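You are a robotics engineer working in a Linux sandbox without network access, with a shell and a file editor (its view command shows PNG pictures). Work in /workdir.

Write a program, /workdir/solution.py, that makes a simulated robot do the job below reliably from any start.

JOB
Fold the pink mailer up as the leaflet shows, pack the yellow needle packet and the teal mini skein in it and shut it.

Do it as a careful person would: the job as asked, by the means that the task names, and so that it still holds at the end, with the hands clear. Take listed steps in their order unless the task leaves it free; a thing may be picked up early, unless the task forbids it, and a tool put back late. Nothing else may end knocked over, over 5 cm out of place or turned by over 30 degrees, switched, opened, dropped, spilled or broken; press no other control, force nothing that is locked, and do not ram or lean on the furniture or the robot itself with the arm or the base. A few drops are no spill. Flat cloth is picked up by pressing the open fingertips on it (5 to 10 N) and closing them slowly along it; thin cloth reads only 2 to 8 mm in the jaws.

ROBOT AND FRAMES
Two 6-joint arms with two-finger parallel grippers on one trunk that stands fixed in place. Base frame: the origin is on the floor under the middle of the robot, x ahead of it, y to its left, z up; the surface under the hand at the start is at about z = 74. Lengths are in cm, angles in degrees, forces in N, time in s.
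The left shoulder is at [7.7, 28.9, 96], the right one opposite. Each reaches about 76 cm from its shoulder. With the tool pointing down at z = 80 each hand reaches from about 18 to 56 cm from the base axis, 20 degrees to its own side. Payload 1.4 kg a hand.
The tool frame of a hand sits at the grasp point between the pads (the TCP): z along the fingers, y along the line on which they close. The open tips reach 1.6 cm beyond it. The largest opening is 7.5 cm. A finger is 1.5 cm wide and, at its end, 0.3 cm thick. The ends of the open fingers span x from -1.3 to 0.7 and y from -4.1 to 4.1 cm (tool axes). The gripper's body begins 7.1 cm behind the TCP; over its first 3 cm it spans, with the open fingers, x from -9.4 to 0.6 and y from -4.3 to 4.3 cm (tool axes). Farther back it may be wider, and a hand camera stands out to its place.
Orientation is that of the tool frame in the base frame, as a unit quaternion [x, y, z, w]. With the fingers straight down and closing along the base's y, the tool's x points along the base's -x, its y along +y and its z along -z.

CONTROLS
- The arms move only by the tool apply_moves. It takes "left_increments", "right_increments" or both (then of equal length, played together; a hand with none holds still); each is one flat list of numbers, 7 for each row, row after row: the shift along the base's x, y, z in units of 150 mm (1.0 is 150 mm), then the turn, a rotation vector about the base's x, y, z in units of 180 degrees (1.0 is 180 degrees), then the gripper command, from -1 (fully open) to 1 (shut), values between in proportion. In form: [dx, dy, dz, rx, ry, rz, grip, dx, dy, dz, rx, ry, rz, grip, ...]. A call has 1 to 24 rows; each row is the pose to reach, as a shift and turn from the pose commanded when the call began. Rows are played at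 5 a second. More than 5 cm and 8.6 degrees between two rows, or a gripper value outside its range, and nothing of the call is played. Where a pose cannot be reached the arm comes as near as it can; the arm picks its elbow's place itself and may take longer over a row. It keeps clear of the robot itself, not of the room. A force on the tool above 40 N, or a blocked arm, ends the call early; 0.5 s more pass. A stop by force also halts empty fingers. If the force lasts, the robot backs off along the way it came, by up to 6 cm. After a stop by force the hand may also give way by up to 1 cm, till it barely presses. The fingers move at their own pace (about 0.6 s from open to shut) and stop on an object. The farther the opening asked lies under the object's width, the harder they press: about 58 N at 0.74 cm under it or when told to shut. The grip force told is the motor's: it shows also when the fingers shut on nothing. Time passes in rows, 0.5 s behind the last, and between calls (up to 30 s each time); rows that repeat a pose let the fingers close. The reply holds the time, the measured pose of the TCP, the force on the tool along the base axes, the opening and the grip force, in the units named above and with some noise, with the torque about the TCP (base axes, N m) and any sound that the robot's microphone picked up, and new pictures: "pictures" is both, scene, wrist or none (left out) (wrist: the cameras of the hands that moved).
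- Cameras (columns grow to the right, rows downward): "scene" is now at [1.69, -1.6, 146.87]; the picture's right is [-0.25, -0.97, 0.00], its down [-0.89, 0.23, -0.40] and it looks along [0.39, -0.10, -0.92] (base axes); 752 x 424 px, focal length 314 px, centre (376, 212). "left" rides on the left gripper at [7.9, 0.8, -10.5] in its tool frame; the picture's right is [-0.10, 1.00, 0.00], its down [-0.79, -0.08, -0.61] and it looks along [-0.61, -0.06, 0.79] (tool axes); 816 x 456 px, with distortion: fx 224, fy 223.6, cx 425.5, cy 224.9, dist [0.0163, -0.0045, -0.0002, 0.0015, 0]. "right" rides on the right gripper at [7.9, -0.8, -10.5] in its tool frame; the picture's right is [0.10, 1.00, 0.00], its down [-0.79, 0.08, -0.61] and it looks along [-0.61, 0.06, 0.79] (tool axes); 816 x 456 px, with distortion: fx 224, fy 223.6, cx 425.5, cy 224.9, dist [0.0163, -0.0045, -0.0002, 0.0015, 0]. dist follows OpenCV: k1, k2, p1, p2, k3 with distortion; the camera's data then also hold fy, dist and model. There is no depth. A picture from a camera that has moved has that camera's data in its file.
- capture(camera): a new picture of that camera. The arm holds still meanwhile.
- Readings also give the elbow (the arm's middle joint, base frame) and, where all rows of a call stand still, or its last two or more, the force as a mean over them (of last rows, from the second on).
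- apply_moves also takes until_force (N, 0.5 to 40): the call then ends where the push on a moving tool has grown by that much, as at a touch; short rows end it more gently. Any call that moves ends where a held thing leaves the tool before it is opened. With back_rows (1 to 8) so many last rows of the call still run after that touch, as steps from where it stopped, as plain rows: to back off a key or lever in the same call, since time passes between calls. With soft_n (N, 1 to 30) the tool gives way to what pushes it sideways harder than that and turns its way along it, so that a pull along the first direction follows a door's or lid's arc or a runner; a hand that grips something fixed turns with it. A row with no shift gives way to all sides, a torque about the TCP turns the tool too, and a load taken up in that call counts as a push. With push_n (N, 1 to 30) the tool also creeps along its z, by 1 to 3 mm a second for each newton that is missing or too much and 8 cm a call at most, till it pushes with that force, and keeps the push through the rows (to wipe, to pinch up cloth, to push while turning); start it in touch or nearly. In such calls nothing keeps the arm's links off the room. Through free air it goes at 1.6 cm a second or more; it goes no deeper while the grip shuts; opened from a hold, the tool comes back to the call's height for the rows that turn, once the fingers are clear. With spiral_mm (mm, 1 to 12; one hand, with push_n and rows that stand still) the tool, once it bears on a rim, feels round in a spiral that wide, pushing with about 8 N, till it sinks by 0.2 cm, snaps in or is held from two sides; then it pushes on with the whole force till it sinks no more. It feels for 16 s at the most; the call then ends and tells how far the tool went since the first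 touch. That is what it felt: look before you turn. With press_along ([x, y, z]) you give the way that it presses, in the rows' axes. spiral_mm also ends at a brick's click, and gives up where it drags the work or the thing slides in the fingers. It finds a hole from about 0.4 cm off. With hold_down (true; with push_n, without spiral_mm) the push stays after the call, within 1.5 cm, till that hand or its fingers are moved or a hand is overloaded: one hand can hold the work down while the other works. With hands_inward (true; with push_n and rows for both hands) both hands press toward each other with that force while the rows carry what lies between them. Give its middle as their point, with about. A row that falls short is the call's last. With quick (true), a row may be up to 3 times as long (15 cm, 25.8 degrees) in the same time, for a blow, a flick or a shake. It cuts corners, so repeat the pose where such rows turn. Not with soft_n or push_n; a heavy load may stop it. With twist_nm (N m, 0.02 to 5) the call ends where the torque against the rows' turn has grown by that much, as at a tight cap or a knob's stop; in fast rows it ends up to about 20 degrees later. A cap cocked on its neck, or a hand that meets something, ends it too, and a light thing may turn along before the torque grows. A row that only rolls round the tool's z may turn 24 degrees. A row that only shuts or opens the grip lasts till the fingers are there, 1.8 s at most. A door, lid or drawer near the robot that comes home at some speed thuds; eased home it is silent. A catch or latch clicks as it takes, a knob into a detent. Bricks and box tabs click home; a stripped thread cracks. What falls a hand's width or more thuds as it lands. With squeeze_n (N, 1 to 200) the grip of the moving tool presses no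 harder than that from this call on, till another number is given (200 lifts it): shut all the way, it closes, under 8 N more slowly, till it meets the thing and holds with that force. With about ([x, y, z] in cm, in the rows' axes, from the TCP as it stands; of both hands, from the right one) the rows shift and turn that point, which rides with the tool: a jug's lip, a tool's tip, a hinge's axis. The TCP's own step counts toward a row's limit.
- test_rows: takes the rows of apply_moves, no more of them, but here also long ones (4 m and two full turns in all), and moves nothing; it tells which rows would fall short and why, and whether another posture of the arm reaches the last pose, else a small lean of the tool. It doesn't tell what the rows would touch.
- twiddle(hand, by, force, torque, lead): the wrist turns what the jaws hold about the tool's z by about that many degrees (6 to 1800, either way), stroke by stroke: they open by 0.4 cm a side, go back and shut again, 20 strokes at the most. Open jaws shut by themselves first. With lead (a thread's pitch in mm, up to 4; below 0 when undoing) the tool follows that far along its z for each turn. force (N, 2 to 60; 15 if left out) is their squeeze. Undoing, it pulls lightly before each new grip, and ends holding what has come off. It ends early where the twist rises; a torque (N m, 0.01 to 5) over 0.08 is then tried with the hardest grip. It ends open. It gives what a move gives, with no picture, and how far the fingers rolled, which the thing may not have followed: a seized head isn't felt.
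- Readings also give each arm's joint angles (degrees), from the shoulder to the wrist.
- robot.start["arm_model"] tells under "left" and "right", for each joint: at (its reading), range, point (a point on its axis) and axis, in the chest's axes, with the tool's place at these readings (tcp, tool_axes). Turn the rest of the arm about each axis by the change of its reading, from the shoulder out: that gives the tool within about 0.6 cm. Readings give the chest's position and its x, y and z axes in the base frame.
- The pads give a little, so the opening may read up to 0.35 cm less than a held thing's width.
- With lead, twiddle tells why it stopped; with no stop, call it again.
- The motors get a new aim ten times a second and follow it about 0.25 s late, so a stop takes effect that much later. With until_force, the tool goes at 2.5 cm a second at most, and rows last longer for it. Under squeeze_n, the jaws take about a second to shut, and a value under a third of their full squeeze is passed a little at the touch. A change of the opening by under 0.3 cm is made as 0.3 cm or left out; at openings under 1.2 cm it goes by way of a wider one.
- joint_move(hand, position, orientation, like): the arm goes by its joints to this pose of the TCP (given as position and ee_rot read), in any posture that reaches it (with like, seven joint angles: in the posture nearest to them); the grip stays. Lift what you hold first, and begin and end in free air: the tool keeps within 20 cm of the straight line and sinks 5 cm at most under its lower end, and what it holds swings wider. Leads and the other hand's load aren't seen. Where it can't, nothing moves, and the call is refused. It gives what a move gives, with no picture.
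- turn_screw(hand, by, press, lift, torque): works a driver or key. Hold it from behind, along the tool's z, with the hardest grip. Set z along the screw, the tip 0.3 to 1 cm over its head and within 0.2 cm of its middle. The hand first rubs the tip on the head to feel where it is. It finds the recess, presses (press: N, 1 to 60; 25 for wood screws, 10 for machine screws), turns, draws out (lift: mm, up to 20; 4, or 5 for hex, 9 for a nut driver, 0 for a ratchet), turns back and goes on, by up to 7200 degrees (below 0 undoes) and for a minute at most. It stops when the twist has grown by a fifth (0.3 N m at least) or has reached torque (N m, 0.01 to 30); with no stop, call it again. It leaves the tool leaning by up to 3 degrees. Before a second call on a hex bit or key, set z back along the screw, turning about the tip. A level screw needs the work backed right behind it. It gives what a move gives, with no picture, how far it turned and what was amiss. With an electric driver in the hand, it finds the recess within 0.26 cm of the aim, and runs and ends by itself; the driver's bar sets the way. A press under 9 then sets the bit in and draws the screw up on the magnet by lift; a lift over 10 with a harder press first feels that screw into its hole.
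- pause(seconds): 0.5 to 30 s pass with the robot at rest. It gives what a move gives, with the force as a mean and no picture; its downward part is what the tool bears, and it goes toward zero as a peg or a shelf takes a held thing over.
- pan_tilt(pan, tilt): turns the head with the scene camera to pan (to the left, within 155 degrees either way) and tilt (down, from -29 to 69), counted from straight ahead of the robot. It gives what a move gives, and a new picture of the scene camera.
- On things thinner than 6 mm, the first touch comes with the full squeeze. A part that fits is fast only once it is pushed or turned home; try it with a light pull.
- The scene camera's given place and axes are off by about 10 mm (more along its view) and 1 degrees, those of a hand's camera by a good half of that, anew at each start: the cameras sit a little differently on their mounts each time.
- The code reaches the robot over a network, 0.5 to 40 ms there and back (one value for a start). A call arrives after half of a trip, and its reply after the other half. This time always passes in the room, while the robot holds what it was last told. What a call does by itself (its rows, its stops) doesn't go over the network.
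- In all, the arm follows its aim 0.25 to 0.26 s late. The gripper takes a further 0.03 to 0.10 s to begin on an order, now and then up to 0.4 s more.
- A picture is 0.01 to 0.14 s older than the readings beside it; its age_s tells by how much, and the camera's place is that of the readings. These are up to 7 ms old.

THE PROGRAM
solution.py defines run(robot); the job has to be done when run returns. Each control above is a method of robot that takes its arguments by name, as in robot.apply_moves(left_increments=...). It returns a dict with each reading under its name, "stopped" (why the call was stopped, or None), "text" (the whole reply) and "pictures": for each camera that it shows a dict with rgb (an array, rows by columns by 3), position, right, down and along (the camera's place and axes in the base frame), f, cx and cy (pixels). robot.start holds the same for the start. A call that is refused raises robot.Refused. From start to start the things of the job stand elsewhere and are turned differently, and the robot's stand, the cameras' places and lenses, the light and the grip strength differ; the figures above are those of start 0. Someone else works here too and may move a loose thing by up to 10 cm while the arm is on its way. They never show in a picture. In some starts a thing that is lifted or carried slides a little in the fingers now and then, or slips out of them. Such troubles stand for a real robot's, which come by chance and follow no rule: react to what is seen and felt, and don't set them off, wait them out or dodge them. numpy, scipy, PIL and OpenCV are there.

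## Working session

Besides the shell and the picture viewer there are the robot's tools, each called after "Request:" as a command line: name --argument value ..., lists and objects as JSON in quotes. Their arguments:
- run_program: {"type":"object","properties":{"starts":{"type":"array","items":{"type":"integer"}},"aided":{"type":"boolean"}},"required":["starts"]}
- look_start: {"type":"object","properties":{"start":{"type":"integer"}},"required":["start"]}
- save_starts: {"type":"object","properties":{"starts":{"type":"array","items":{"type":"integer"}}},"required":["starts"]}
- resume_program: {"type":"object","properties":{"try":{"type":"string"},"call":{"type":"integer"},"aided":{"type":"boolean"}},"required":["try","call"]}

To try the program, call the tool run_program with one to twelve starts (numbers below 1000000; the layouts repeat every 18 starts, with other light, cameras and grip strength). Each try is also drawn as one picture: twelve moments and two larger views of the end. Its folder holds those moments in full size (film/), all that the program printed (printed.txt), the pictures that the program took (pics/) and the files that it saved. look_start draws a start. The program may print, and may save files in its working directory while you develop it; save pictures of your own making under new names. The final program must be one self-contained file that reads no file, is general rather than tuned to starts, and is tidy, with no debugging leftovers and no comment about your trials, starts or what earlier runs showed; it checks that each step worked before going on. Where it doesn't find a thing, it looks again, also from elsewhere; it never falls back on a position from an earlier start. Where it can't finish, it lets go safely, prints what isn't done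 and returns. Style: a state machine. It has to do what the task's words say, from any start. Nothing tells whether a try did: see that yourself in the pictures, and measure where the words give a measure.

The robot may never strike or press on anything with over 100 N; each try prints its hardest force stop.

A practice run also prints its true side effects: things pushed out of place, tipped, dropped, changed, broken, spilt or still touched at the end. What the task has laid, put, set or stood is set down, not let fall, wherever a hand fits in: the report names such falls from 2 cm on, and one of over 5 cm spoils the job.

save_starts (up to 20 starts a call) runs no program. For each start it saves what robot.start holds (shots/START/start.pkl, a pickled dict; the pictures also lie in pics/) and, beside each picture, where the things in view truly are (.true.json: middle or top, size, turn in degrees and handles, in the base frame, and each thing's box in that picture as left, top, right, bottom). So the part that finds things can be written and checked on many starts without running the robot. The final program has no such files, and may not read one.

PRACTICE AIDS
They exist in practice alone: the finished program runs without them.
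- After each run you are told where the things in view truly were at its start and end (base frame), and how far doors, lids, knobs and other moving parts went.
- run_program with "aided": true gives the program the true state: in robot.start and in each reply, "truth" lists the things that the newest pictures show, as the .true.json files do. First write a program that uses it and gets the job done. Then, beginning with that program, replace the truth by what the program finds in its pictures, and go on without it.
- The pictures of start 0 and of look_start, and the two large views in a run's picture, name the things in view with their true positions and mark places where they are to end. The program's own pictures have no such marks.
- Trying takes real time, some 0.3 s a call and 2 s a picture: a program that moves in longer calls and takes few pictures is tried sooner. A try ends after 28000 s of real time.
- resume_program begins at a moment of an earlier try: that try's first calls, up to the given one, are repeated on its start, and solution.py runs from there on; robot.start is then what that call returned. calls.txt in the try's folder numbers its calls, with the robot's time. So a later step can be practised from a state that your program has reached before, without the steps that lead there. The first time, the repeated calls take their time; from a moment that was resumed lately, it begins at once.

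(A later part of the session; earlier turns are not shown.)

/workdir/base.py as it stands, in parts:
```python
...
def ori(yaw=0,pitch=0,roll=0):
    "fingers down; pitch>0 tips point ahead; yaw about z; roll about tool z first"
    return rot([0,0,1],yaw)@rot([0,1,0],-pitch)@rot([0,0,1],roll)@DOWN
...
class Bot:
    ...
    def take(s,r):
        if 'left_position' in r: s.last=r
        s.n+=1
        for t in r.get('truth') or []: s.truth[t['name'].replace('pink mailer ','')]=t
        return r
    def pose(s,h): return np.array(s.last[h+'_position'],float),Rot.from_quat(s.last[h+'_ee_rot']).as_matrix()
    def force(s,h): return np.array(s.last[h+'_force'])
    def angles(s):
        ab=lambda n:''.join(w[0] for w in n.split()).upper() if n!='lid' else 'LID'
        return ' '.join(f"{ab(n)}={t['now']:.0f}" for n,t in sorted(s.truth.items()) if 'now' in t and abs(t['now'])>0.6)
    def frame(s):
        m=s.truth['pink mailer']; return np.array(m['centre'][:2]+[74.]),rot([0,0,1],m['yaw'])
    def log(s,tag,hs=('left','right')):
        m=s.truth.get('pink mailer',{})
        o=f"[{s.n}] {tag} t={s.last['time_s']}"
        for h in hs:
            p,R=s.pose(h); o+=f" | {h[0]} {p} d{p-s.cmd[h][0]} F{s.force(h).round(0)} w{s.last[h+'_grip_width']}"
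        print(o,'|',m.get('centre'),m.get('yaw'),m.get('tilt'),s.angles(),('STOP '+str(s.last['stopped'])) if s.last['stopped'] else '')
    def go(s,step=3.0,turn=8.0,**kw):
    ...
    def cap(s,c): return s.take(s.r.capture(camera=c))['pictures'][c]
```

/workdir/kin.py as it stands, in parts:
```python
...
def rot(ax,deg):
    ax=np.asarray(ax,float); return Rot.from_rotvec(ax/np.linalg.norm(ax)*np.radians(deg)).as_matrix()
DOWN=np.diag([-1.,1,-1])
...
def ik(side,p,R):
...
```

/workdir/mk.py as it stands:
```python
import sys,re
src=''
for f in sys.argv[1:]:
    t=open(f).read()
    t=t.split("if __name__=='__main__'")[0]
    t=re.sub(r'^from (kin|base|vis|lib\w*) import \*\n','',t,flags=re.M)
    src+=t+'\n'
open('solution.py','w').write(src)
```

View /workdir/v/a.png

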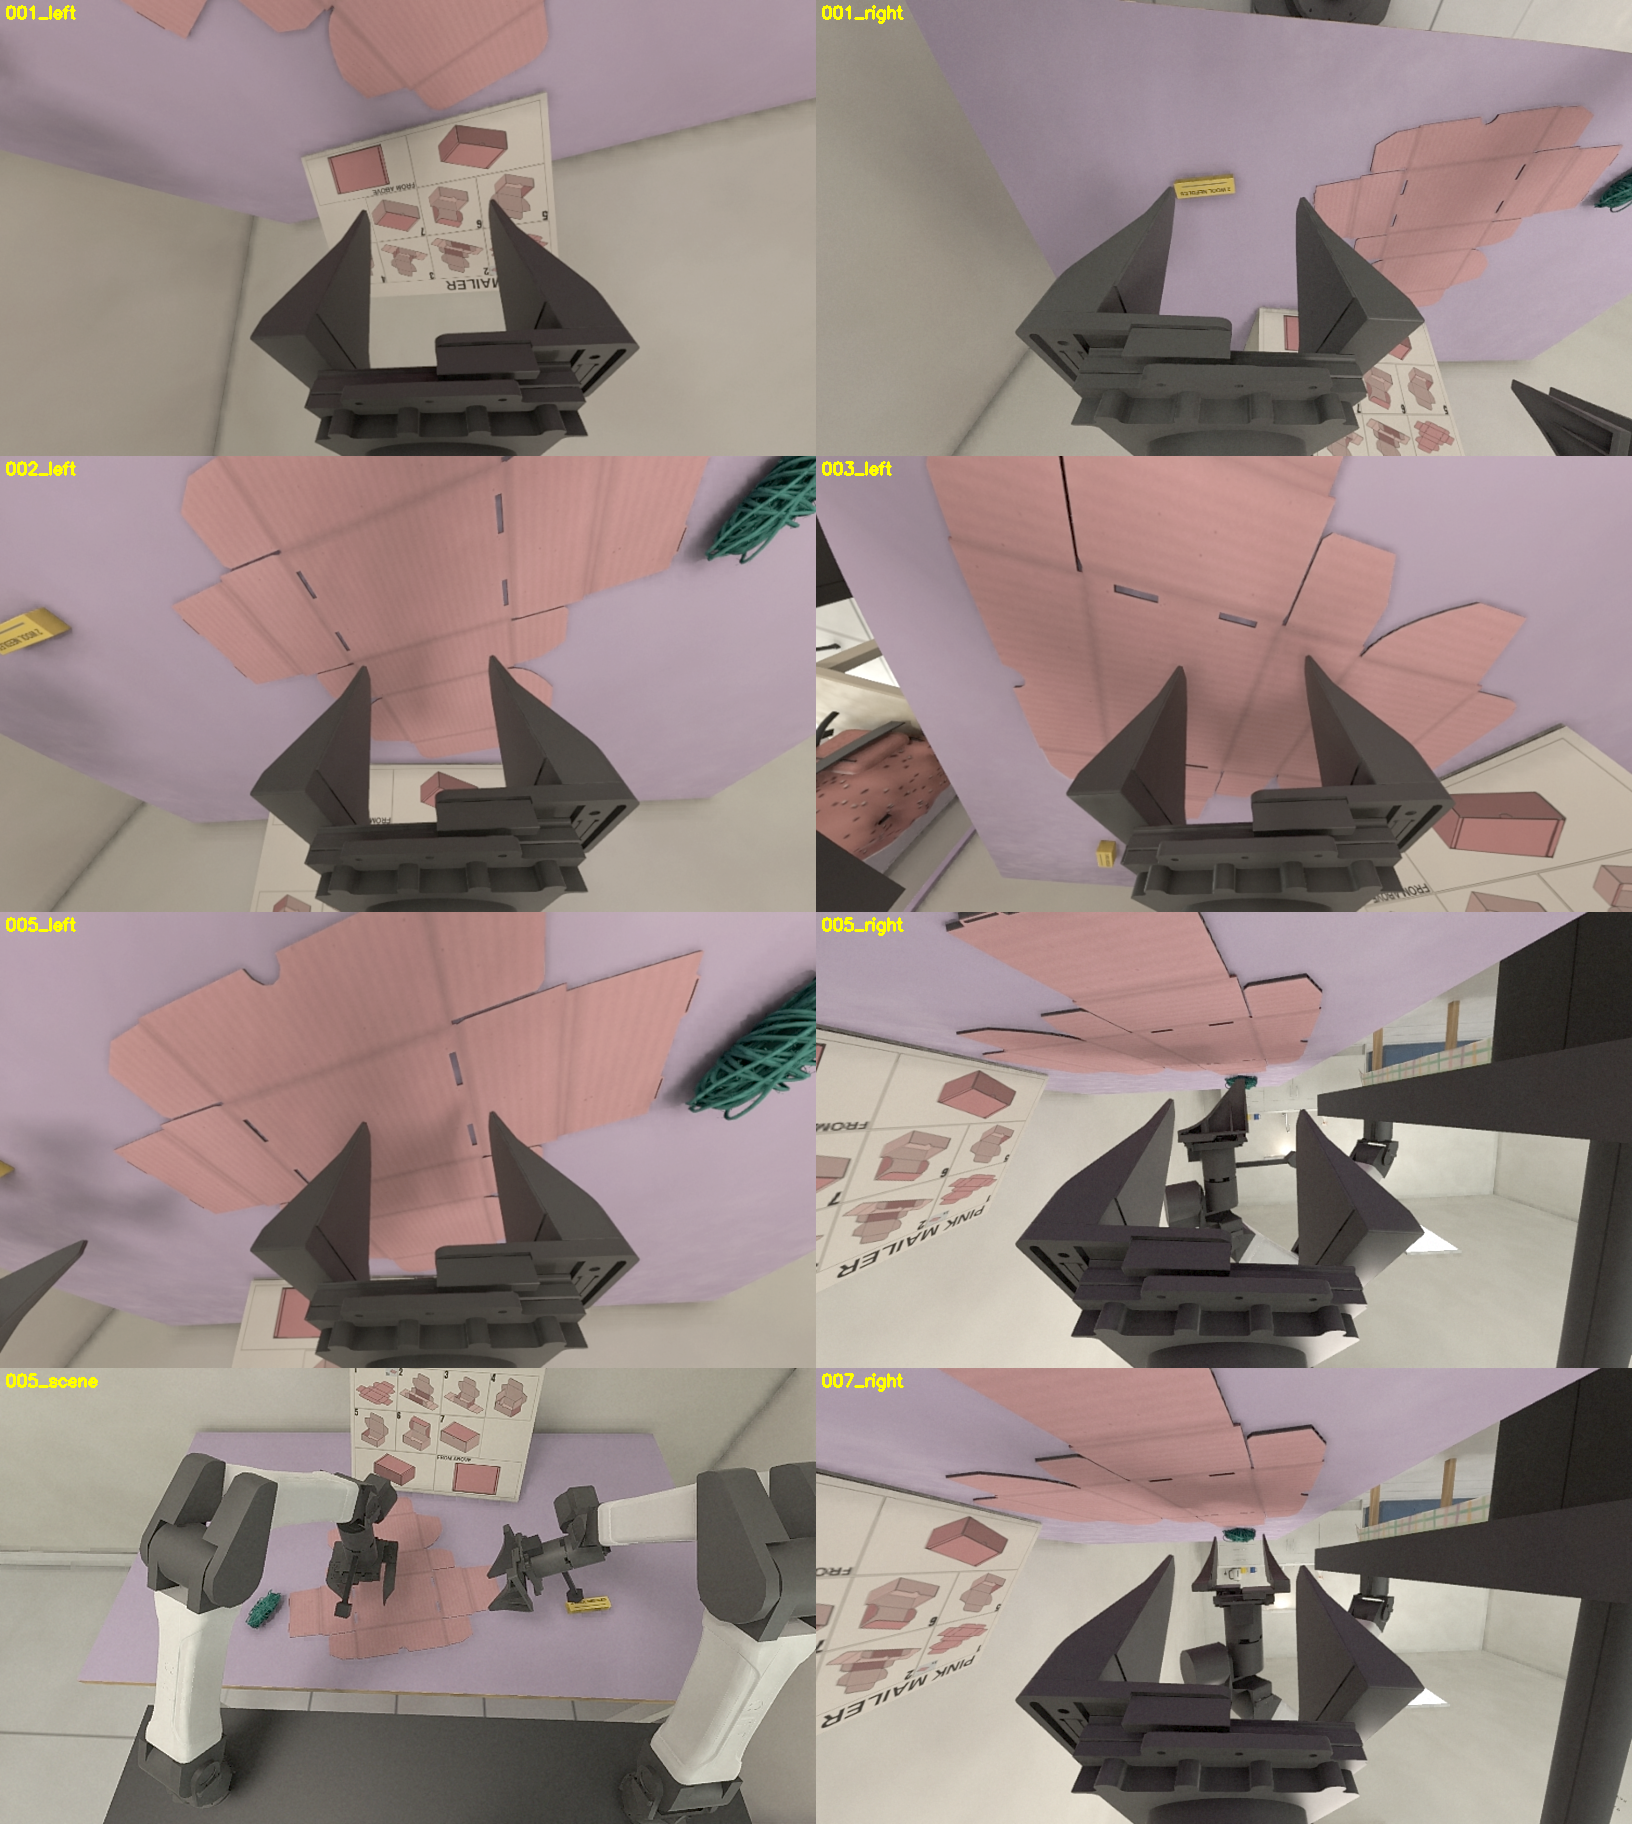

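View /workdir/v/b.png

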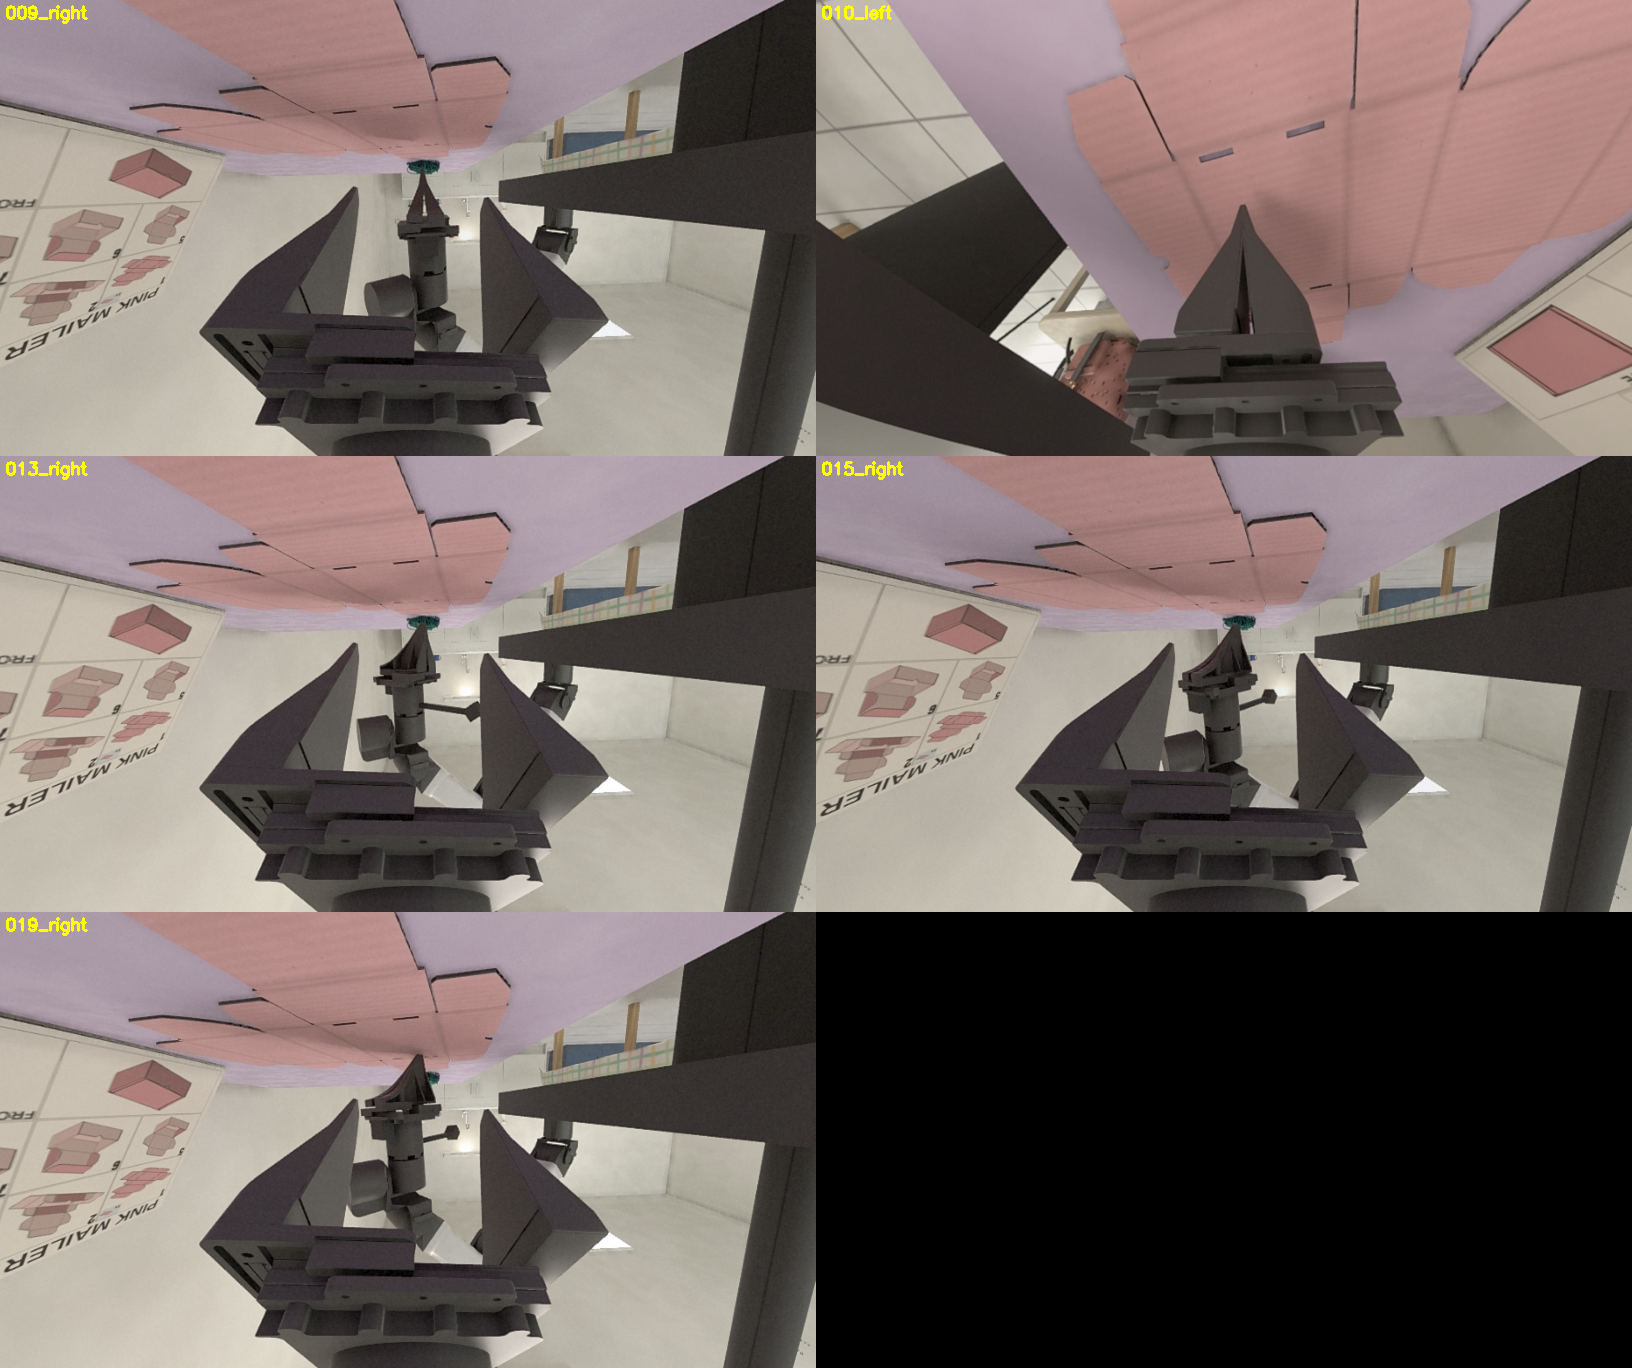

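```bash
cd /workdir; cat > e2.py <<'E'
from base import *
def run(robot):
    b=Bot(robot)
    b.go(left=([32,10,115],ori(-60,45),0)); 
    b.take(robot.pan_tilt(pan=15,tilt=45))
    Rh=ori(-90,90)
    for roll in (45,0,-45,-90,-135):
        b.go(left=([25,-3,123],Rh@rot([0,0,1],roll),0)); b.cap('scene'); b.log('r')
    for roll in (-135,-45,45):
        b.go(left=([25,-3,123],Rh@rot([0,0,1],roll),7.5)); b.cap('scene'); b.log('r')
E
python3 mk.py kin.py base.py e2.py; python3 -c "
from base import *
for r in (90,45,0,-45,-90,-135): print(ik('left',[25,-3,123],ori(-90,90)@rot([0,0,1],r)))"
```

```text
[ 48.27 -28.05 123.38  -5.32  48.27 -90.  ]
[ 45.85 -24.75 114.43   0.32  45.85 -45.  ]
[ 40.75 -19.24 108.13   1.11  40.75  -0.  ]
[ 36.51 -14.69 108.    -3.31  36.51  45.  ]
[ 34.98 -13.21 114.02 -10.81  34.98  90.  ]
[ 36.51 -15.52 122.8  -17.28  36.51 135.  ]
```

```bash
cd /workdir; sed -i 's/(45,0,-45,-90,-135)/(90,45,0,-45,-90)/; s/(-135,-45,45)/(-90,0,90)/; s/pan=15,tilt=45/pan=10,tilt=45/' e2.py; python3 mk.py kin.py base.py e2.py
```

```text
(no output)
```

Request:
run_program --starts '[5]'

```text
start 5: the program ran to its end; ended at 22 s after 18 calls; force stops 0; side effects: none; picture: runs/004_start5/film.png
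truly, at the start (base frame, cm): pink mailer middle [42.8, 6.5, 74.1], turned -79.0 degrees; yellow needle packet middle [42.2, -33.4, 74.8], turned -81.0 degrees; pink mailer inside top [43.2, 6.5, 74.3], turned -79.0 degrees; teal mini skein middle [39.0, 33.6, 75.7], turned -26.0 degrees; pink mailer left front ear middle [31.9, 16.2, 74.1], turned to -0.0 degrees (shut 90.0, open 0.0); pink mailer left wall top middle [39.8, 22.2, 74.1], turned to 0.0 degrees (shut 90.0, open 0.0); pink mailer left outer wall middle [40.5, 18.8, 74.1], turned to -0.0 degrees (shut 90.0, open 0.0); pink mailer left inner wall middle [39.2, 25.5, 74.1], turned to 0.0 degrees (shut 90.0, open 0.0); pink mailer left back ear middle [49.4, 19.6, 74.1], turned to 0.0 degrees (shut 90.0, open 0.0); pink mailer front wall middle [34.0, 4.8, 74.1], turned to 0.0 degrees (shut 90.0, open 0.0); pink mailer back wall middle [51.7, 8.2, 74.1], turned to -0.0 degrees (shut 90.0, open 0.0); pink mailer left lid wing middle [58.6, 20.2, 74.1], turned to 0.0 degrees (shut 90.0, open 0.0); pink mailer right front ear middle [36.2, -6.6, 74.1], turned to -0.0 degrees (shut 90.0, open 0.0); pink mailer right outer wall middle [45.2, -5.8, 74.1], turned to -0.0 degrees (shut 90.0, open 0.0); pink mailer lid middle [60.5, 9.8, 74.1], turned to -0.0 degrees (shut 90.0, open 0.0); pink mailer right back ear middle [53.8, -3.3, 74.1], turned to 0.0 degrees (shut 90.0, open 0.0)
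truly, at the end (base frame, cm): pink mailer middle [42.8, 6.5, 74.1], turned -79.0 degrees; yellow needle packet middle [42.2, -33.4, 74.8], turned -81.0 degrees; pink mailer inside top [43.2, 6.5, 74.3], turned -79.0 degrees; teal mini skein middle [39.0, 33.6, 75.7], turned -26.0 degrees; pink mailer right inner wall middle [46.5, -12.6, 74.1], turned to 0.0 degrees (shut 90.0, open 0.0)
truly, parts that move: pink mailer left front ear turns from 90 (shut) to 0 (open) degrees: -0 at the start, -0 to -0 on the way, -0 at the end; pink mailer left wall top turns from 90 (shut) to 0 (open) degrees: 0 at the start, 0 to 0 on the way, 0 at the end; pink mailer left outer wall turns from 90 (shut) to 0 (open) degrees: -0 at the start, -0 to -0 on the way, -0 at the end; pink mailer left inner wall turns from 90 (shut) to 0 (open) degrees: 0 at the start, 0 to 0 on the way, 0 at the end; pink mailer left back ear turns from 90 (shut) to 0 (open) degrees: 0 at the start, 0 to 0 on the way, 0 at the end; pink mailer front wall turns from 90 (shut) to 0 (open) degrees: 0 at the start, 0 to 0 on the way, 0 at the end; pink mailer back wall turns from 90 (shut) to 0 (open) degrees: -0 at the start, -0 to -0 on the way, -0 at the end; pink mailer left lid wing turns from 90 (shut) to 0 (open) degrees: 0 at the start, 0 to 0 on the way, 0 at the end
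[4] r t=7.2 | l [ 25.15  -2.83 122.53] d[ 0.15  0.17 -0.47] F[-0. -0. -0.] w0.0 | r [ 34.74 -49.91  95.15] d[ 0.01 -0.01  0.  ] F[ 0. -1. -1.] w7.5 | None None None  
[6] r t=8.9 | l [ 25.09  -3.01 123.24] d[ 0.09 -0.01  0.24] F[-1.  1. -2.] w0.0 | r [ 34.74 -49.91  95.15] d[ 0.01 -0.01  0.  ] F[ 1. -1. -0.] w7.5 | None None None  
[8] r t=10.8 | l [ 25.15  -2.97 123.17] d[0.15 0.03 0.17] F[-1. -0.  0.] w0.0 | r [ 34.74 -49.91  95.15] d[ 0.01 -0.01  0.  ] F[1. 0. 0.] w7.5 | None None None  
[10] r t=12.5 | l [ 25.05  -2.95 122.91] d[ 0.05  0.05 -0.09] F[-0. -0. -1.] w0.0 | r [ 34.74 -49.9   95.15] d[0.01 0.   0.  ] F[0. 0. 0.] w7.5 | None None None  
[12] r t=14.3 | l [ 25.01  -3.04 122.73] d[ 0.01 -0.04 -0.27] F[ 0. -1.  1.] w0.0 | r [ 34.74 -49.9   95.15] d[0.01 0.   0.  ] F[ 0.  1. -0.] w7.5 | None None None  
[14] r t=15.8 | l [ 24.99  -3.01 122.9 ] d[-0.01 -0.01 -0.1 ] F[ 0. -1.  2.] w7.46 | r [ 34.74 -49.9   95.15] d[0.01 0.   0.  ] F[0. 0. 1.] w7.5 | None None None  
[16] r t=18.8 | l [ 24.92  -3.02 123.23] d[-0.08 -0.02  0.23] F[ 1. -0. -1.] w7.46 | r [ 34.74 -49.9   95.15] d[0.01 0.   0.  ] F[ 0. -0. -1.] w7.5 | None None None  
[18] r t=21.7 | l [ 24.92  -3.02 122.48] d[-0.08 -0.02 -0.52] F[ 1. -1.  1.] w7.46 | r [ 34.74 -49.9   95.15] d[0.01 0.   0.  ] F[-0.  0. -0.] w7.5 | None None None
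```

```bash
cd /workdir; cat > grid.py <<'E'
from base import *
import json,glob
fs=sorted(glob.glob('runs/004_start5/pics/*scene.png'))[2:]
Rh=ori(-90,90); P=np.array([25,-3,123.]); out=[]
for f,roll,pl in [(fs[0],90,'xz'),(fs[2],0,'yz'),(fs[4],-90,'xz'),(fs[6],0,'yz')]:
    c=json.load(open(f[:-3]+'json')); im=cv2.imread(f); R=Rh@rot([0,0,1],roll)
    zs,as_=np.meshgrid(np.arange(-24,4,1/28.),np.arange(-11,11,1/28.))
    X=P+zs[...,None]*R[:,2]+as_[...,None]*R[:,0 if pl=='xz' else 1]-c['position']
    d=X@c['along']; u=c['cx']+c['f']*(X@c['right'])/d; v=c['cy']+c['f']*(X@c['down'])/d
    o=cv2.remap(im,u.astype('f4'),v.astype('f4'),cv2.INTER_CUBIC); o=(255*(o/255.)**0.5).astype('u1')
    for z in range(-24,4,2): cv2.line(o,((z+24)*28,0),((z+24)*28,999),(0,255,255) if z else (0,0,255),1); cv2.putText(o,str(z),((z+24)*28,12),0,.4,(0,0,255))
    for z in range(-10,11,2): cv2.line(o,(0,(z+11)*28),(999,(z+11)*28),(0,255,255) if z else (0,0,255),1); cv2.putText(o,str(z),(0,(z+11)*28),0,.4,(0,0,255))
    out.append(o)
cv2.imwrite('v/a.png',np.vstack([np.hstack(out[:2]),np.hstack(out[2:])]))
E
python3 grid.py
```

```text
(no output)
```

View /workdir/v/a.png

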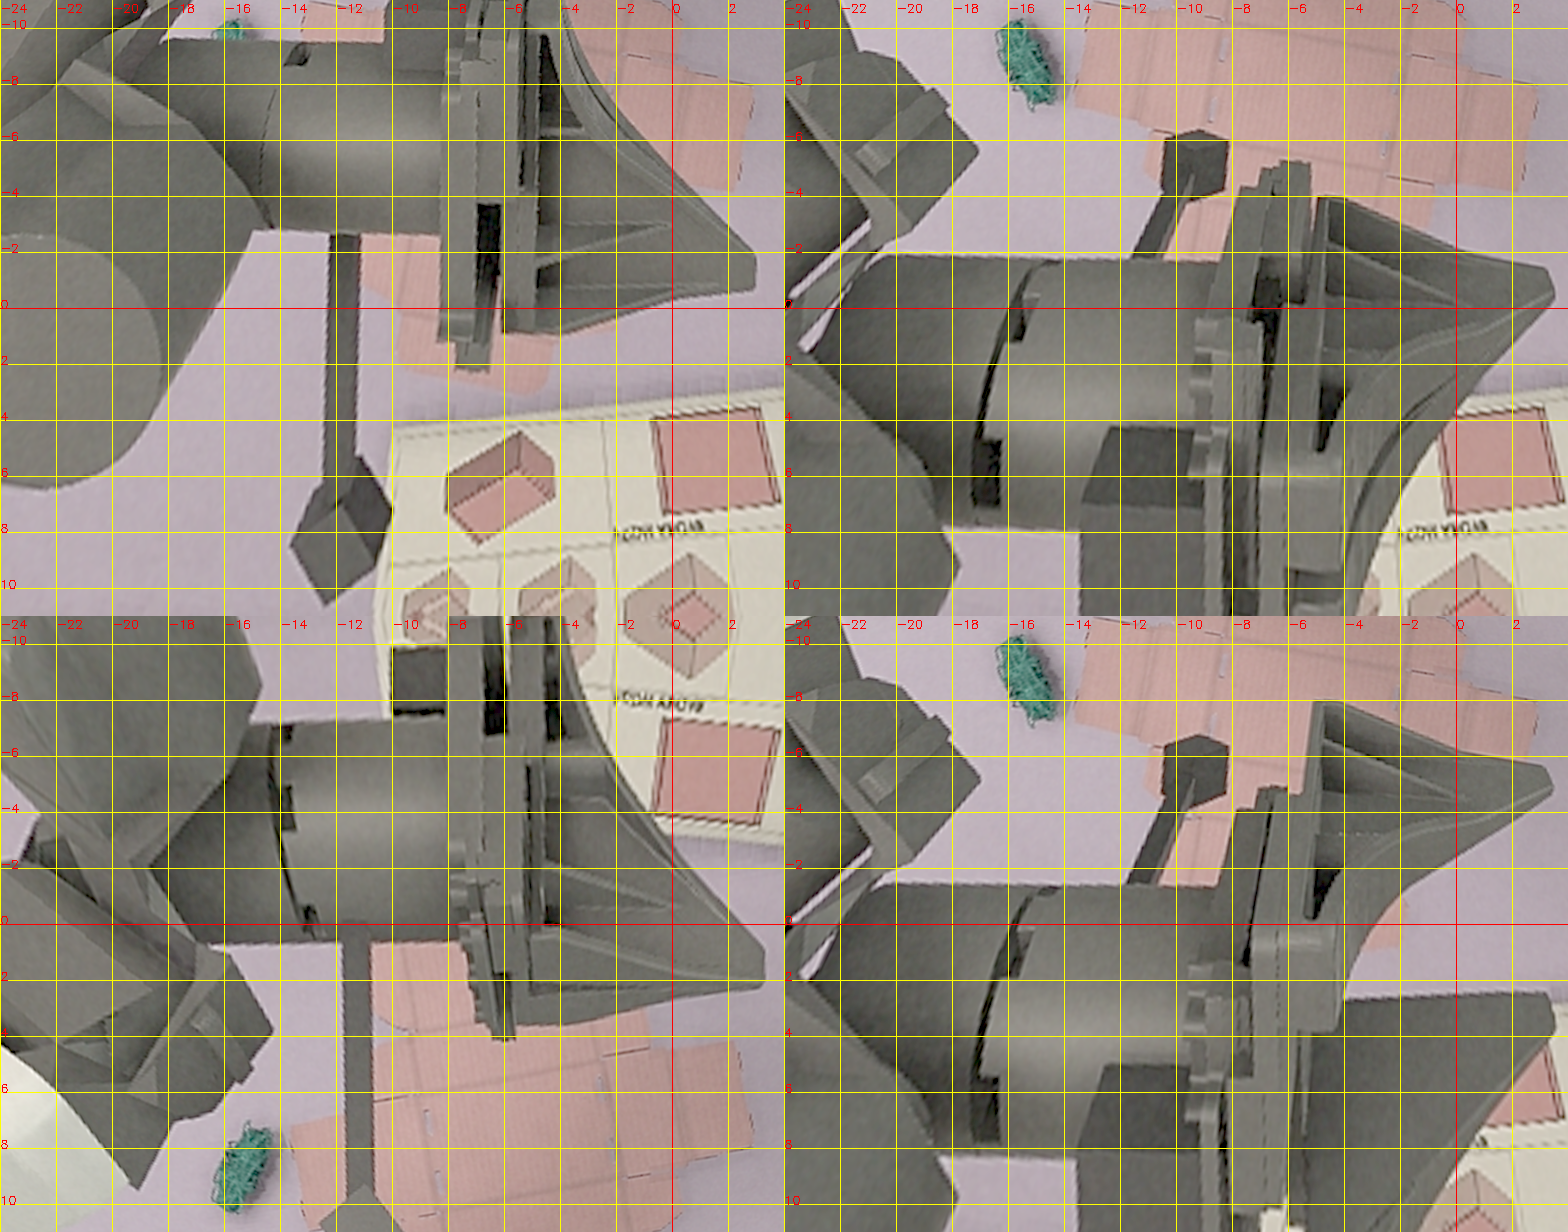

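```bash
cd /workdir; cat >> base.py <<'E'
TIP=np.array([0.1,0,1.6])
class Fr:
    "mailer frame: u right, v to the lid, z above the table"
    def __init__(s,o,R): s.o,s.R=o,R; s.B=R@rot([0,0,1],90)
    def p(s,u,v,z): return s.o+s.R@[u,v,z]
    def ori(s,yaw=0,tu=0,tv=0):
        "yaw about own axis, then tips lean toward +u by tu and toward +v by tv"
        return s.R@rot([1,0,0],tv)@rot([0,1,0],-tu)@rot([0,0,1],90+yaw)@DOWN
    def w(s,u,v,z,R,g=None,tip=TIP): return (s.p(u,v,z)-R@tip,R,g)
    def tip(s,b,h,tip=TIP):
        p,R=b.pose(h); return s.R.T@(p+R@tip-s.o)
E
cat > e3.py <<'E'
from base import *
def run(robot):
    b=Bot(robot)
    b.go(left=([30,35,100],ori(),0),right=([30,-35,100],ori(),0),pictures='scene')
    F=Fr(*b.frame())
    RL=F.ori(0,25); RR=F.ori(0,-30)
    def lg(t): b.log(t,()); print('     L',F.tip(b,'left'),b.force('left'),'R',F.tip(b,'right'),b.force('right'))
    b.go(left=F.w(-2,0,4,RL),right=F.w(24.5,0,4,RR)); 
    b.go(left=F.w(-2,0,-1,RL),until_force=4,step=.5); lg('Ltouch')
    r=b.go(left=[(None,)]*4,push_n=12,hold_down=True,press_along=[0,0,-1]); lg('Lhold'); print(r['text'].split('\n')[-1])
    b.go(right=F.w(24.5,0,-1.5,RR),until_force=3,step=.5); lg('Rtouch')
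    z0=F.tip(b,'right')[2]
    for u in (23.5,23,22.6,22.2,21.8):
        b.go(right=F.w(u,0,z0,RR),step=.3); lg(f'in{u}')
    for a in (2,5,10,20,30,45):
        r=12.5-a/30
        b.go(right=F.w(9.33+r*np.cos(np.radians(a)),0,z0+r*np.sin(np.radians(a)),RR),step=.5); lg(f'a{a}')
    b.cap('scene')
    for a in (35,25,15,10,5):
        r=11
        b.go(right=F.w(9.33+r*np.cos(np.radians(a)),0,z0+r*np.sin(np.radians(a)),RR),step=.5); lg(f'a{a}')
E
python3 mk.py kin.py base.py e3.py
```

```text
(no output)
```

Request:
run_program --starts '[5]' --aided true

```text
start 5: the program ran to its end; ended at 30 s after 22 calls; force stops 0; side effects: kit box is still touched; picture: runs/005_start5/film.png
truly, at the start (base frame, cm): pink mailer middle [42.8, 6.5, 74.1], turned -79.0 degrees; yellow needle packet middle [42.2, -33.4, 74.8], turned -81.0 degrees; pink mailer inside top [43.2, 6.5, 74.3], turned -79.0 degrees; teal mini skein middle [39.0, 33.6, 75.7], turned -26.0 degrees; pink mailer left front ear middle [31.9, 16.2, 74.1], turned to -0.0 degrees (shut 90.0, open 0.0); pink mailer left wall top middle [39.8, 22.2, 74.1], turned to 0.0 degrees (shut 90.0, open 0.0); pink mailer left outer wall middle [40.5, 18.8, 74.1], turned to -0.0 degrees (shut 90.0, open 0.0); pink mailer left inner wall middle [39.2, 25.5, 74.1], turned to 0.0 degrees (shut 90.0, open 0.0); pink mailer left back ear middle [49.4, 19.6, 74.1], turned to 0.0 degrees (shut 90.0, open 0.0); pink mailer front wall middle [34.0, 4.8, 74.1], turned to 0.0 degrees (shut 90.0, open 0.0); pink mailer back wall middle [51.7, 8.2, 74.1], turned to -0.0 degrees (shut 90.0, open 0.0); pink mailer left lid wing middle [58.6, 20.2, 74.1], turned to 0.0 degrees (shut 90.0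, open 0.0); pink mailer right front ear middle [36.2, -6.6, 74.1], turned to -0.0 degrees (shut 90.0, open 0.0); pink mailer right outer wall middle [45.2, -5.8, 74.1], turned to -0.0 degrees (shut 90.0, open 0.0); pink mailer lid middle [60.5, 9.8, 74.1], turned to -0.0 degrees (shut 90.0, open 0.0); pink mailer right back ear middle [53.8, -3.3, 74.1], turned to 0.0 degrees (shut 90.0, open 0.0)
truly, at the end (base frame, cm): pink mailer middle [42.9, 5.9, 74.1], turned -79.0 degrees; yellow needle packet middle [42.2, -33.4, 74.8], turned -81.0 degrees; pink mailer inside top [43.3, 6.0, 74.3], turned -79.0 degrees; teal mini skein middle [39.0, 33.6, 75.7], turned -26.0 degrees; pink mailer right inner wall middle [46.6, -13.1, 74.2], turned to -0.0 degrees (shut 90.0, open 0.0); pink mailer right wall top middle [45.9, -9.8, 74.2], turned to -0.0 degrees (shut 90.0, open 0.0); pink mailer right outer wall middle [45.3, -6.3, 74.2], turned to 0.0 degrees (shut 90.0, open 0.0); pink mailer left outer wall middle [40.5, 18.2, 74.1], turned to 0.0 degrees (shut 90.0, open 0.0); pink mailer front wall middle [34.0, 4.2, 74.2], turned to 0.1 degrees (shut 90.0, open 0.0); pink mailer back wall middle [51.8, 7.7, 74.1], turned to 0.0 degrees (shut 90.0, open 0.0); pink mailer left front ear middle [31.9, 15.6, 74.2], turned to 0.0 degrees (shut 90.0, open 0.0); pink mailer left back ear middle [49.4, 19.0, 74.2], turned to 0.0 degrees (shut 90.0, open 0.0); pink mailer left wall top middle [39.8, 21.6, 74.2], turned to -0.0 degrees (shut 90.0, open 0.0); pink mailer right back ear middle [53.8, -3.8, 74.2], turned to 0.0 degrees (shut 90.0, open 0.0); pink mailer right front ear middle [36.3, -7.2, 74.2], turned to -0.0 degrees (shut 90.0, open 0.0); pink mailer left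 inner wall middle [39.2, 25.0, 74.2], turned to -0.0 degrees (shut 90.0, open 0.0)
truly, parts that move: pink mailer left front ear turns from 90 (shut) to 0 (open) degrees: -0 at the start, -0 to -0 on the way, 0 at the end; pink mailer left wall top turns from 90 (shut) to 0 (open) degrees: 0 at the start, 0 to 0 on the way, -0 at the end; pink mailer left outer wall turns from 90 (shut) to 0 (open) degrees: -0 at the start, -0 to -0 on the way, 0 at the end; pink mailer left inner wall turns from 90 (shut) to 0 (open) degrees: 0 at the start, 0 to 0 on the way, -0 at the end; pink mailer left back ear turns from 90 (shut) to 0 (open) degrees: 0 at the start, 0 to 0 on the way, 0 at the end; pink mailer front wall turns from 90 (shut) to 0 (open) degrees: 0 at the start, 0 to 0.1 on the way, 0.1 at the end; pink mailer back wall turns from 90 (shut) to 0 (open) degrees: -0 at the start, -0 to -0 on the way, 0 at the end; pink mailer left lid wing turns from 90 (shut) to 0 (open) degrees: 0 at the start, 0 to 0 on the way, 0 at the end
42.9, 6.1, 74.1] -79.0 0  
     L [-1.8  -0.2   0.07] [-1.2  5.9 12.7] R [24.67  0.09  3.97] [ 0.5 -0.1  0. ]
head pan, tilt: [2.2, 61.5]
[5] Rtouch t=11.4 | [42.9, 6.0, 74.1] -79.0 0  STOP stopped in row 11 (right hand): the force on the tool changed by as much as was asked; the commanded pose now lies on the row's line, as far along as the tool got
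     L [-1.78 -0.21  0.07] [-1.6  5.2 13.4] R [24.56 -0.   -0.29] [ 3.2 -1.2  1.4]
[6] in23.5 t=12.7 | [42.9, 6.0, 74.1] -79.0 0  
     L [-1.76 -0.2   0.07] [-1.6  4.8 13.2] R [23.89  0.01 -0.35] [-1.1 -0.6  1.7]
[7] in23 t=13.7 | [42.9, 6.0, 74.1] -79.0 0  
     L [-1.76 -0.2   0.07] [-0.1  5.2 11.8] R [23.66  0.07 -0.31] [ 2.7 -5.   5. ]
[8] in22.6 t=14.6 | [42.9, 6.0, 74.1] -79.0 0  
     L [-1.75 -0.2   0.07] [-0.5  3.7 11.8] R [23.58  0.09 -0.32] [ 3.1 -7.   7.3]
[9] in22.2 t=15.5 | [42.9, 6.0, 74.1] -79.0 0  
     L [-1.75 -0.2   0.06] [-1.7  4.6 12.3] R [23.45  0.1  -0.35] [ 4.7 -7.6  8.3]
[10] in21.8 t=16.4 | [42.9, 6.0, 74.1] -79.0 0  
     L [-1.74 -0.2   0.07] [-0.4  4.1 12.5] R [23.15  0.13 -0.33] [ 4.2 -9.2  8.3]
[11] a2 t=17.1 | [42.9, 6.0, 74.1] -79.0 0  
     L [-1.71 -0.2   0.08] [-1.8  5.8 13.1] R [22.27  0.09 -0.08] [-0.2 -1.   2. ]
[12] a5 t=18.1 | [42.9, 6.0, 74.1] -79.0 0  
     L [-1.71 -0.2   0.08] [-0.3  4.6 13.4] R [21.93  0.14  0.26] [ 2.3  0.  -0.6]
[13] a10 t=19.2 | [42.9, 6.0, 74.1] -79.0 0  
     L [-1.71 -0.2   0.08] [-1.7  4.5 12.7] R [21.68  0.08  1.28] [ 1.8  0.1 -1.3]
[14] a20 t=20.7 | [42.9, 6.0, 74.1] -79.0 0  
     L [-1.7  -0.2   0.08] [ 0.3  5.  12.7] R [20.8   0.04  3.16] [ 1.1 -0.2 -1.1]
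[15] a30 t=22.3 | [42.9, 6.0, 74.1] -79.0 0  
     L [-1.7  -0.2   0.08] [-0.6  5.1 12.9] R [19.7   0.06  4.83] [ 0.5 -0.5 -0.8]
[16] a45 t=24.0 | [42.9, 6.0, 74.1] -79.0 0  
     L [-1.69 -0.21  0.08] [-0.1  4.5 12.9] R [17.47  0.12  6.92] [ 1.   0.2 -0.6]
[18] a35 t=25.3 | [42.9, 5.9, 74.1] -79.0 0  
     L [-1.69 -0.21  0.08] [-0.8  5.7 12.7] R [18.54  0.15  6.1 ] [-1.3 -0.2  1.8]
[19] a25 t=26.7 | [42.9, 5.9, 74.1] -79.0 0  
     L [-1.69 -0.21  0.08] [-0.5  5.  12.5] R [19.56  0.02  4.42] [0.1 0.1 0.8]
[20] a15 t=28.0 | [42.9, 5.9, 74.1] -79.0 0  
     L [-1.68 -0.21  0.08] [-0.4  4.8 11.9] R [20.16  0.03  2.53] [-0.6  0.7  0.5]
[21] a10 t=28.9 | [42.9, 5.9, 74.1] -79.0 0  
     L [-1.68 -0.21  0.08] [ 0.5  5.3 12.8] R [20.4   0.04  1.68] [0.5 0.  1. ]
[22] a5 t=30.0 | [42.9, 5.9, 74.1] -79.0 0  
     L [-1.68 -0.21  0.08] [-0.8  5.1 13.5] R [20.51 -0.01  0.63] [-2.1 -0.1 -0.3]
```

```bash
cd /workdir; cat > e3.py <<'E'
from base import *
def run(robot):
    b=Bot(robot)
    b.go(left=([30,35,100],ori(),0),right=([30,-35,100],ori(),0),pictures='scene')
    F=Fr(*b.frame())
    RL=F.ori(0,15); RR=F.ori(0,-15); W=4; T=np.array([0.1,-W/2,1.6])
    def lg(t): print(b.n,t,'L',F.tip(b,'left'),b.force('left').round(),'R',F.tip(b,'right',T),(F.R.T@b.force('right')).round(),b.truth['pink mailer']['centre'],b.angles(),'STOP' if b.last['stopped'] else '')
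    b.go(left=F.w(-2,0,4,RL),right=F.w(24.5,0,4,RR,W,T)); 
    b.go(left=F.w(-2,0,-1,RL),until_force=4,step=.5); lg('Ltouch')
    r=b.go(left=[(None,)]*4,push_n=8,hold_down=True,press_along=[0,0,-1]); lg('Lhold')
    F=Fr(*b.frame())
    b.go(right=F.w(23.5,0,-1.5,RR,W,T),until_force=2,step=.5); lg('Rtouch')
    z0=F.tip(b,'right',T)[2]
    b.cap('right');b.cap('scene')
    for u in (23,22.6,22.2,21.8):
        b.go(right=F.w(u,0,z0,RR,W,T),step=.3); lg(f'in{u}')
    b.cap('right');b.cap('scene')
    for a in (1,2,3,5,10,20,30,45):
        r=12.5-a/30
        b.go(right=F.w(9.33+r*np.cos(np.radians(a)),0,z0+r*np.sin(np.radians(a)),RR,W,T),step=.5); lg(f'a{a}')
    b.cap('scene')
    for a in (35,25,15,10,5):
        r=11
        b.go(right=F.w(9.33+r*np.cos(np.radians(a)),0,z0+r*np.sin(np.radians(a)),RR,W,T),step=.5); lg(f'a{a}')
E
python3 mk.py kin.py base.py e3.py
```

```text
(no output)
```

Request:
run_program --starts '[5]' --aided true

```text
start 5: the program ran to its end; ended at 31 s after 27 calls; force stops 0; side effects: kit box is still touched; picture: runs/006_start5/film.png
truly, at the start (base frame, cm): pink mailer middle [42.8, 6.5, 74.1], turned -79.0 degrees; yellow needle packet middle [42.2, -33.4, 74.8], turned -81.0 degrees; pink mailer inside top [43.2, 6.5, 74.3], turned -79.0 degrees; teal mini skein middle [39.0, 33.6, 75.7], turned -26.0 degrees; pink mailer left front ear middle [31.9, 16.2, 74.1], turned to -0.0 degrees (shut 90.0, open 0.0); pink mailer left wall top middle [39.8, 22.2, 74.1], turned to 0.0 degrees (shut 90.0, open 0.0); pink mailer left outer wall middle [40.5, 18.8, 74.1], turned to -0.0 degrees (shut 90.0, open 0.0); pink mailer left inner wall middle [39.2, 25.5, 74.1], turned to 0.0 degrees (shut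 90.0, open 0.0); pink mailer left back ear middle [49.4, 19.6, 74.1], turned to 0.0 degrees (shut 90.0, open 0.0); pink mailer front wall middle [34.0, 4.8, 74.1], turned to 0.0 degrees (shut 90.0, open 0.0); pink mailer back wall middle [51.7, 8.2, 74.1], turned to -0.0 degrees (shut 90.0, open 0.0); pink mailer left lid wing middle [58.6, 20.2, 74.1], turned to 0.0 degrees (shut 90.0, open 0.0); pink mailer right front ear middle [36.2, -6.6, 74.1], turned to -0.0 degrees (shut 90.0, open 0.0); pink mailer right outer wall middle [45.2, -5.8, 74.1], turned to -0.0 degrees (shut 90.0, open 0.0); pink mailer lid middle [60.5, 9.8, 74.1], turned to -0.0 degrees (shut 90.0, open 0.0); pink mailer right back ear middle [53.8, -3.3, 74.1], turned to 0.0 degrees (shut 90.0, open 0.0)
truly, at the end (base frame, cm): pink mailer middle [42.8, 6.5, 74.1], turned -79.0 degrees; yellow needle packet middle [42.2, -33.4, 74.8], turned -81.0 degrees; pink mailer inside top [43.2, 6.5, 74.3], turned -79.0 degrees; teal mini skein middle [39.0, 33.6, 75.7], turned -26.0 degrees; pink mailer right inner wall middle [46.5, -12.6, 74.2], turned to -0.0 degrees (shut 90.0, open 0.0); pink mailer right wall top middle [45.8, -9.3, 74.2], turned to -0.0 degrees (shut 90.0, open 0.0); pink mailer right outer wall middle [45.2, -5.8, 74.1], turned to 0.0 degrees (shut 90.0, open 0.0); pink mailer front wall middle [34.0, 4.8, 74.1], turned to 0.0 degrees (shut 90.0, open 0.0); pink mailer back wall middle [51.7, 8.2, 74.1], turned to 0.0 degrees (shut 90.0, open 0.0); pink mailer left outer wall middle [40.5, 18.7, 74.1], turned to 0.0 degrees (shut 90.0, open 0.0); pink mailer right front ear middle [36.2, -6.6, 74.2], turned to 0.0 degrees (shut 90.0, open 0.0); pink mailer right back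 ear middle [53.8, -3.3, 74.2], turned to 0.0 degrees (shut 90.0, open 0.0); pink mailer left front ear middle [31.9, 16.2, 74.2], turned to 0.0 degrees (shut 90.0, open 0.0); pink mailer left back ear middle [49.4, 19.5, 74.1], turned to 0.0 degrees (shut 90.0, open 0.0); pink mailer left wall top middle [39.8, 22.2, 74.2], turned to -0.0 degrees (shut 90.0, open 0.0); pink mailer left inner wall middle [39.2, 25.5, 74.2], turned to -0.0 degrees (shut 90.0, open 0.0)
truly, parts that move: pink mailer left front ear turns from 90 (shut) to 0 (open) degrees: -0 at the start, -0 to -0 on the way, 0 at the end; pink mailer left wall top turns from 90 (shut) to 0 (open) degrees: 0 at the start, 0 to 0 on the way, -0 at the end; pink mailer left outer wall turns from 90 (shut) to 0 (open) degrees: -0 at the start, -0 to -0 on the way, 0 at the end; pink mailer left inner wall turns from 90 (shut) to 0 (open) degrees: 0 at the start, 0 to 0 on the way, -0 at the end; pink mailer left back ear turns from 90 (shut) to 0 (open) degrees: 0 at the start, 0 to 0 on the way, 0 at the end; pink mailer front wall turns from 90 (shut) to 0 (open) degrees: 0 at the start, 0 to 0 on the way, 0 at the end; pink mailer back wall turns from 90 (shut) to 0 (open) degrees: -0 at the start, -0 to -0 on the way, 0 at the end; pink mailer left lid wing turns from 90 (shut) to 0 (open) degrees: 0 at the start, 0 to 0 on the way, 0 at the end
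3 Ltouch L [-2.05 -0.16  0.32] [-1.  1.  1.] R [24.82  0.25  4.12] [ 0. -1. -0.] [42.8, 6.5, 74.1]  STOP
4 Lhold L [-2.08 -0.22  0.15] [ 0.  3. 10.] R [24.82  0.25  4.12] [ 0.  0. -0.] [42.8, 6.5, 74.1]  
5 Rtouch L [-2.07 -0.22  0.17] [-0.  2. 10.] R [24.13  0.26  0.06] [ 0. -1.  1.] [42.8, 6.5, 74.1]  STOP
8 in23 L [-2.07 -0.2   0.17] [-0.  2. 10.] R [23.84  0.18 -0.04] [4. 4. 6.] [42.8, 6.5, 74.1]  
9 in22.6 L [-2.07 -0.2   0.17] [1. 3. 9.] R [23.78  0.22 -0.01] [6. 1. 6.] [42.8, 6.5, 74.1]  
10 in22.2 L [-2.06 -0.21  0.17] [-1.  2.  9.] R [22.49  0.05  0.12] [ 1. -0.  0.] [42.8, 6.5, 74.1]  
11 in21.8 L [-2.06 -0.21  0.18] [0. 2. 8.] R [22.03 -0.02  0.06] [-0. -1.  0.] [42.8, 6.5, 74.1]  
14 a1 L [-2.06 -0.21  0.18] [0. 3. 9.] R [21.97 -0.08  0.07] [-0.  2. -0.] [42.8, 6.5, 74.1]  
15 a2 L [-2.06 -0.21  0.18] [-1.  2.  9.] R [21.93 -0.1   0.12] [ 1. -0. -0.] [42.8, 6.5, 74.1]  
16 a3 L [-2.06 -0.21  0.18] [ 0.  3. 10.] R [21.9  -0.12  0.19] [-1. -0.  0.] [42.8, 6.5, 74.1]  
17 a5 L [-2.06 -0.21  0.18] [0. 1. 9.] R [21.82 -0.11  0.58] [1. 1. 0.] [42.8, 6.5, 74.1]  
18 a10 L [-2.06 -0.21  0.18] [0. 3. 9.] R [21.4  -0.09  1.69] [ 0.  0. -2.] [42.8, 6.5, 74.1]  
19 a20 L [-2.05 -0.21  0.18] [0. 2. 9.] R [20.57 -0.08  3.65] [-0.  0. -1.] [42.8, 6.5, 74.1]  
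20 a30 L [-2.05 -0.21  0.18] [0. 3. 9.] R [19.45 -0.01  5.19] [-0.  1. -1.] [42.8, 6.5, 74.1]  
21 a45 L [-2.05 -0.21  0.18] [1. 2. 9.] R [17.19  0.02  7.33] [-1.  1. -2.] [42.8, 6.5, 74.1]  
23 a35 L [-2.05 -0.21  0.18] [0. 3. 8.] R [18.39 -0.23  6.16] [ 0.  3. -1.] [42.8, 6.5, 74.1]  
24 a25 L [-2.05 -0.21  0.18] [-0.  2.  9.] R [19.31 -0.03  4.89] [-1. -0.  0.] [42.8, 6.5, 74.1]  
25 a15 L [-2.05 -0.21  0.18] [0. 2. 9.] R [19.96 -0.08  3.09] [-0. -0.  1.] [42.8, 6.5, 74.1]  
26 a10 L [-2.05 -0.21  0.18] [-1.  2. 10.] R [20.1   0.    2.18] [ 1. -0.  0.] [42.8, 6.5, 74.1]  
27 a5 L [-2.05 -0.21  0.18] [1. 2. 8.] R [20.21 -0.1   1.24] [-0. -0.  0.] [42.8, 6.5, 74.1]
```

```bash
cd /workdir; ls runs/006_start5/pics/*.png; cat > crop.py <<'E'
import sys,cv2,numpy as np,os
# crop.py out cols zoom x0 y0 x1 y1 files
out,cols,z=sys.argv[1],int(sys.argv[2]),float(sys.argv[3]); x0,y0,x1,y1=map(int,sys.argv[4:8]); ims=[]
for f in sys.argv[8:]:
    im=cv2.resize(cv2.imread(f)[y0:y1,x0:x1],None,fx=z,fy=z,interpolation=cv2.INTER_CUBIC); im=(255*(im/255.)**0.7).astype(np.uint8)
    cv2.putText(im,os.path.basename(f)[:-4],(5,18),0,0.55,(0,255,255),2); ims.append(im)
while len(ims)%cols: ims.append(ims[0]*0)
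cv2.imwrite(out,np.vstack([np.hstack(ims[i:i+cols]) for i in range(0,len(ims),cols)]))
E
python3 crop.py v/a.png 2 2.5 280 80 560 260 $(ls runs/006_start5/pics/*right.png | tail -2)
```

```text
runs/006_start5/pics/000_left.png
runs/006_start5/pics/000_right.png
runs/006_start5/pics/000_scene.png
runs/006_start5/pics/001_scene.png
runs/006_start5/pics/007_right.png
runs/006_start5/pics/008_scene.png
runs/006_start5/pics/013_right.png
runs/006_start5/pics/014_scene.png
runs/006_start5/pics/024_scene.png
```

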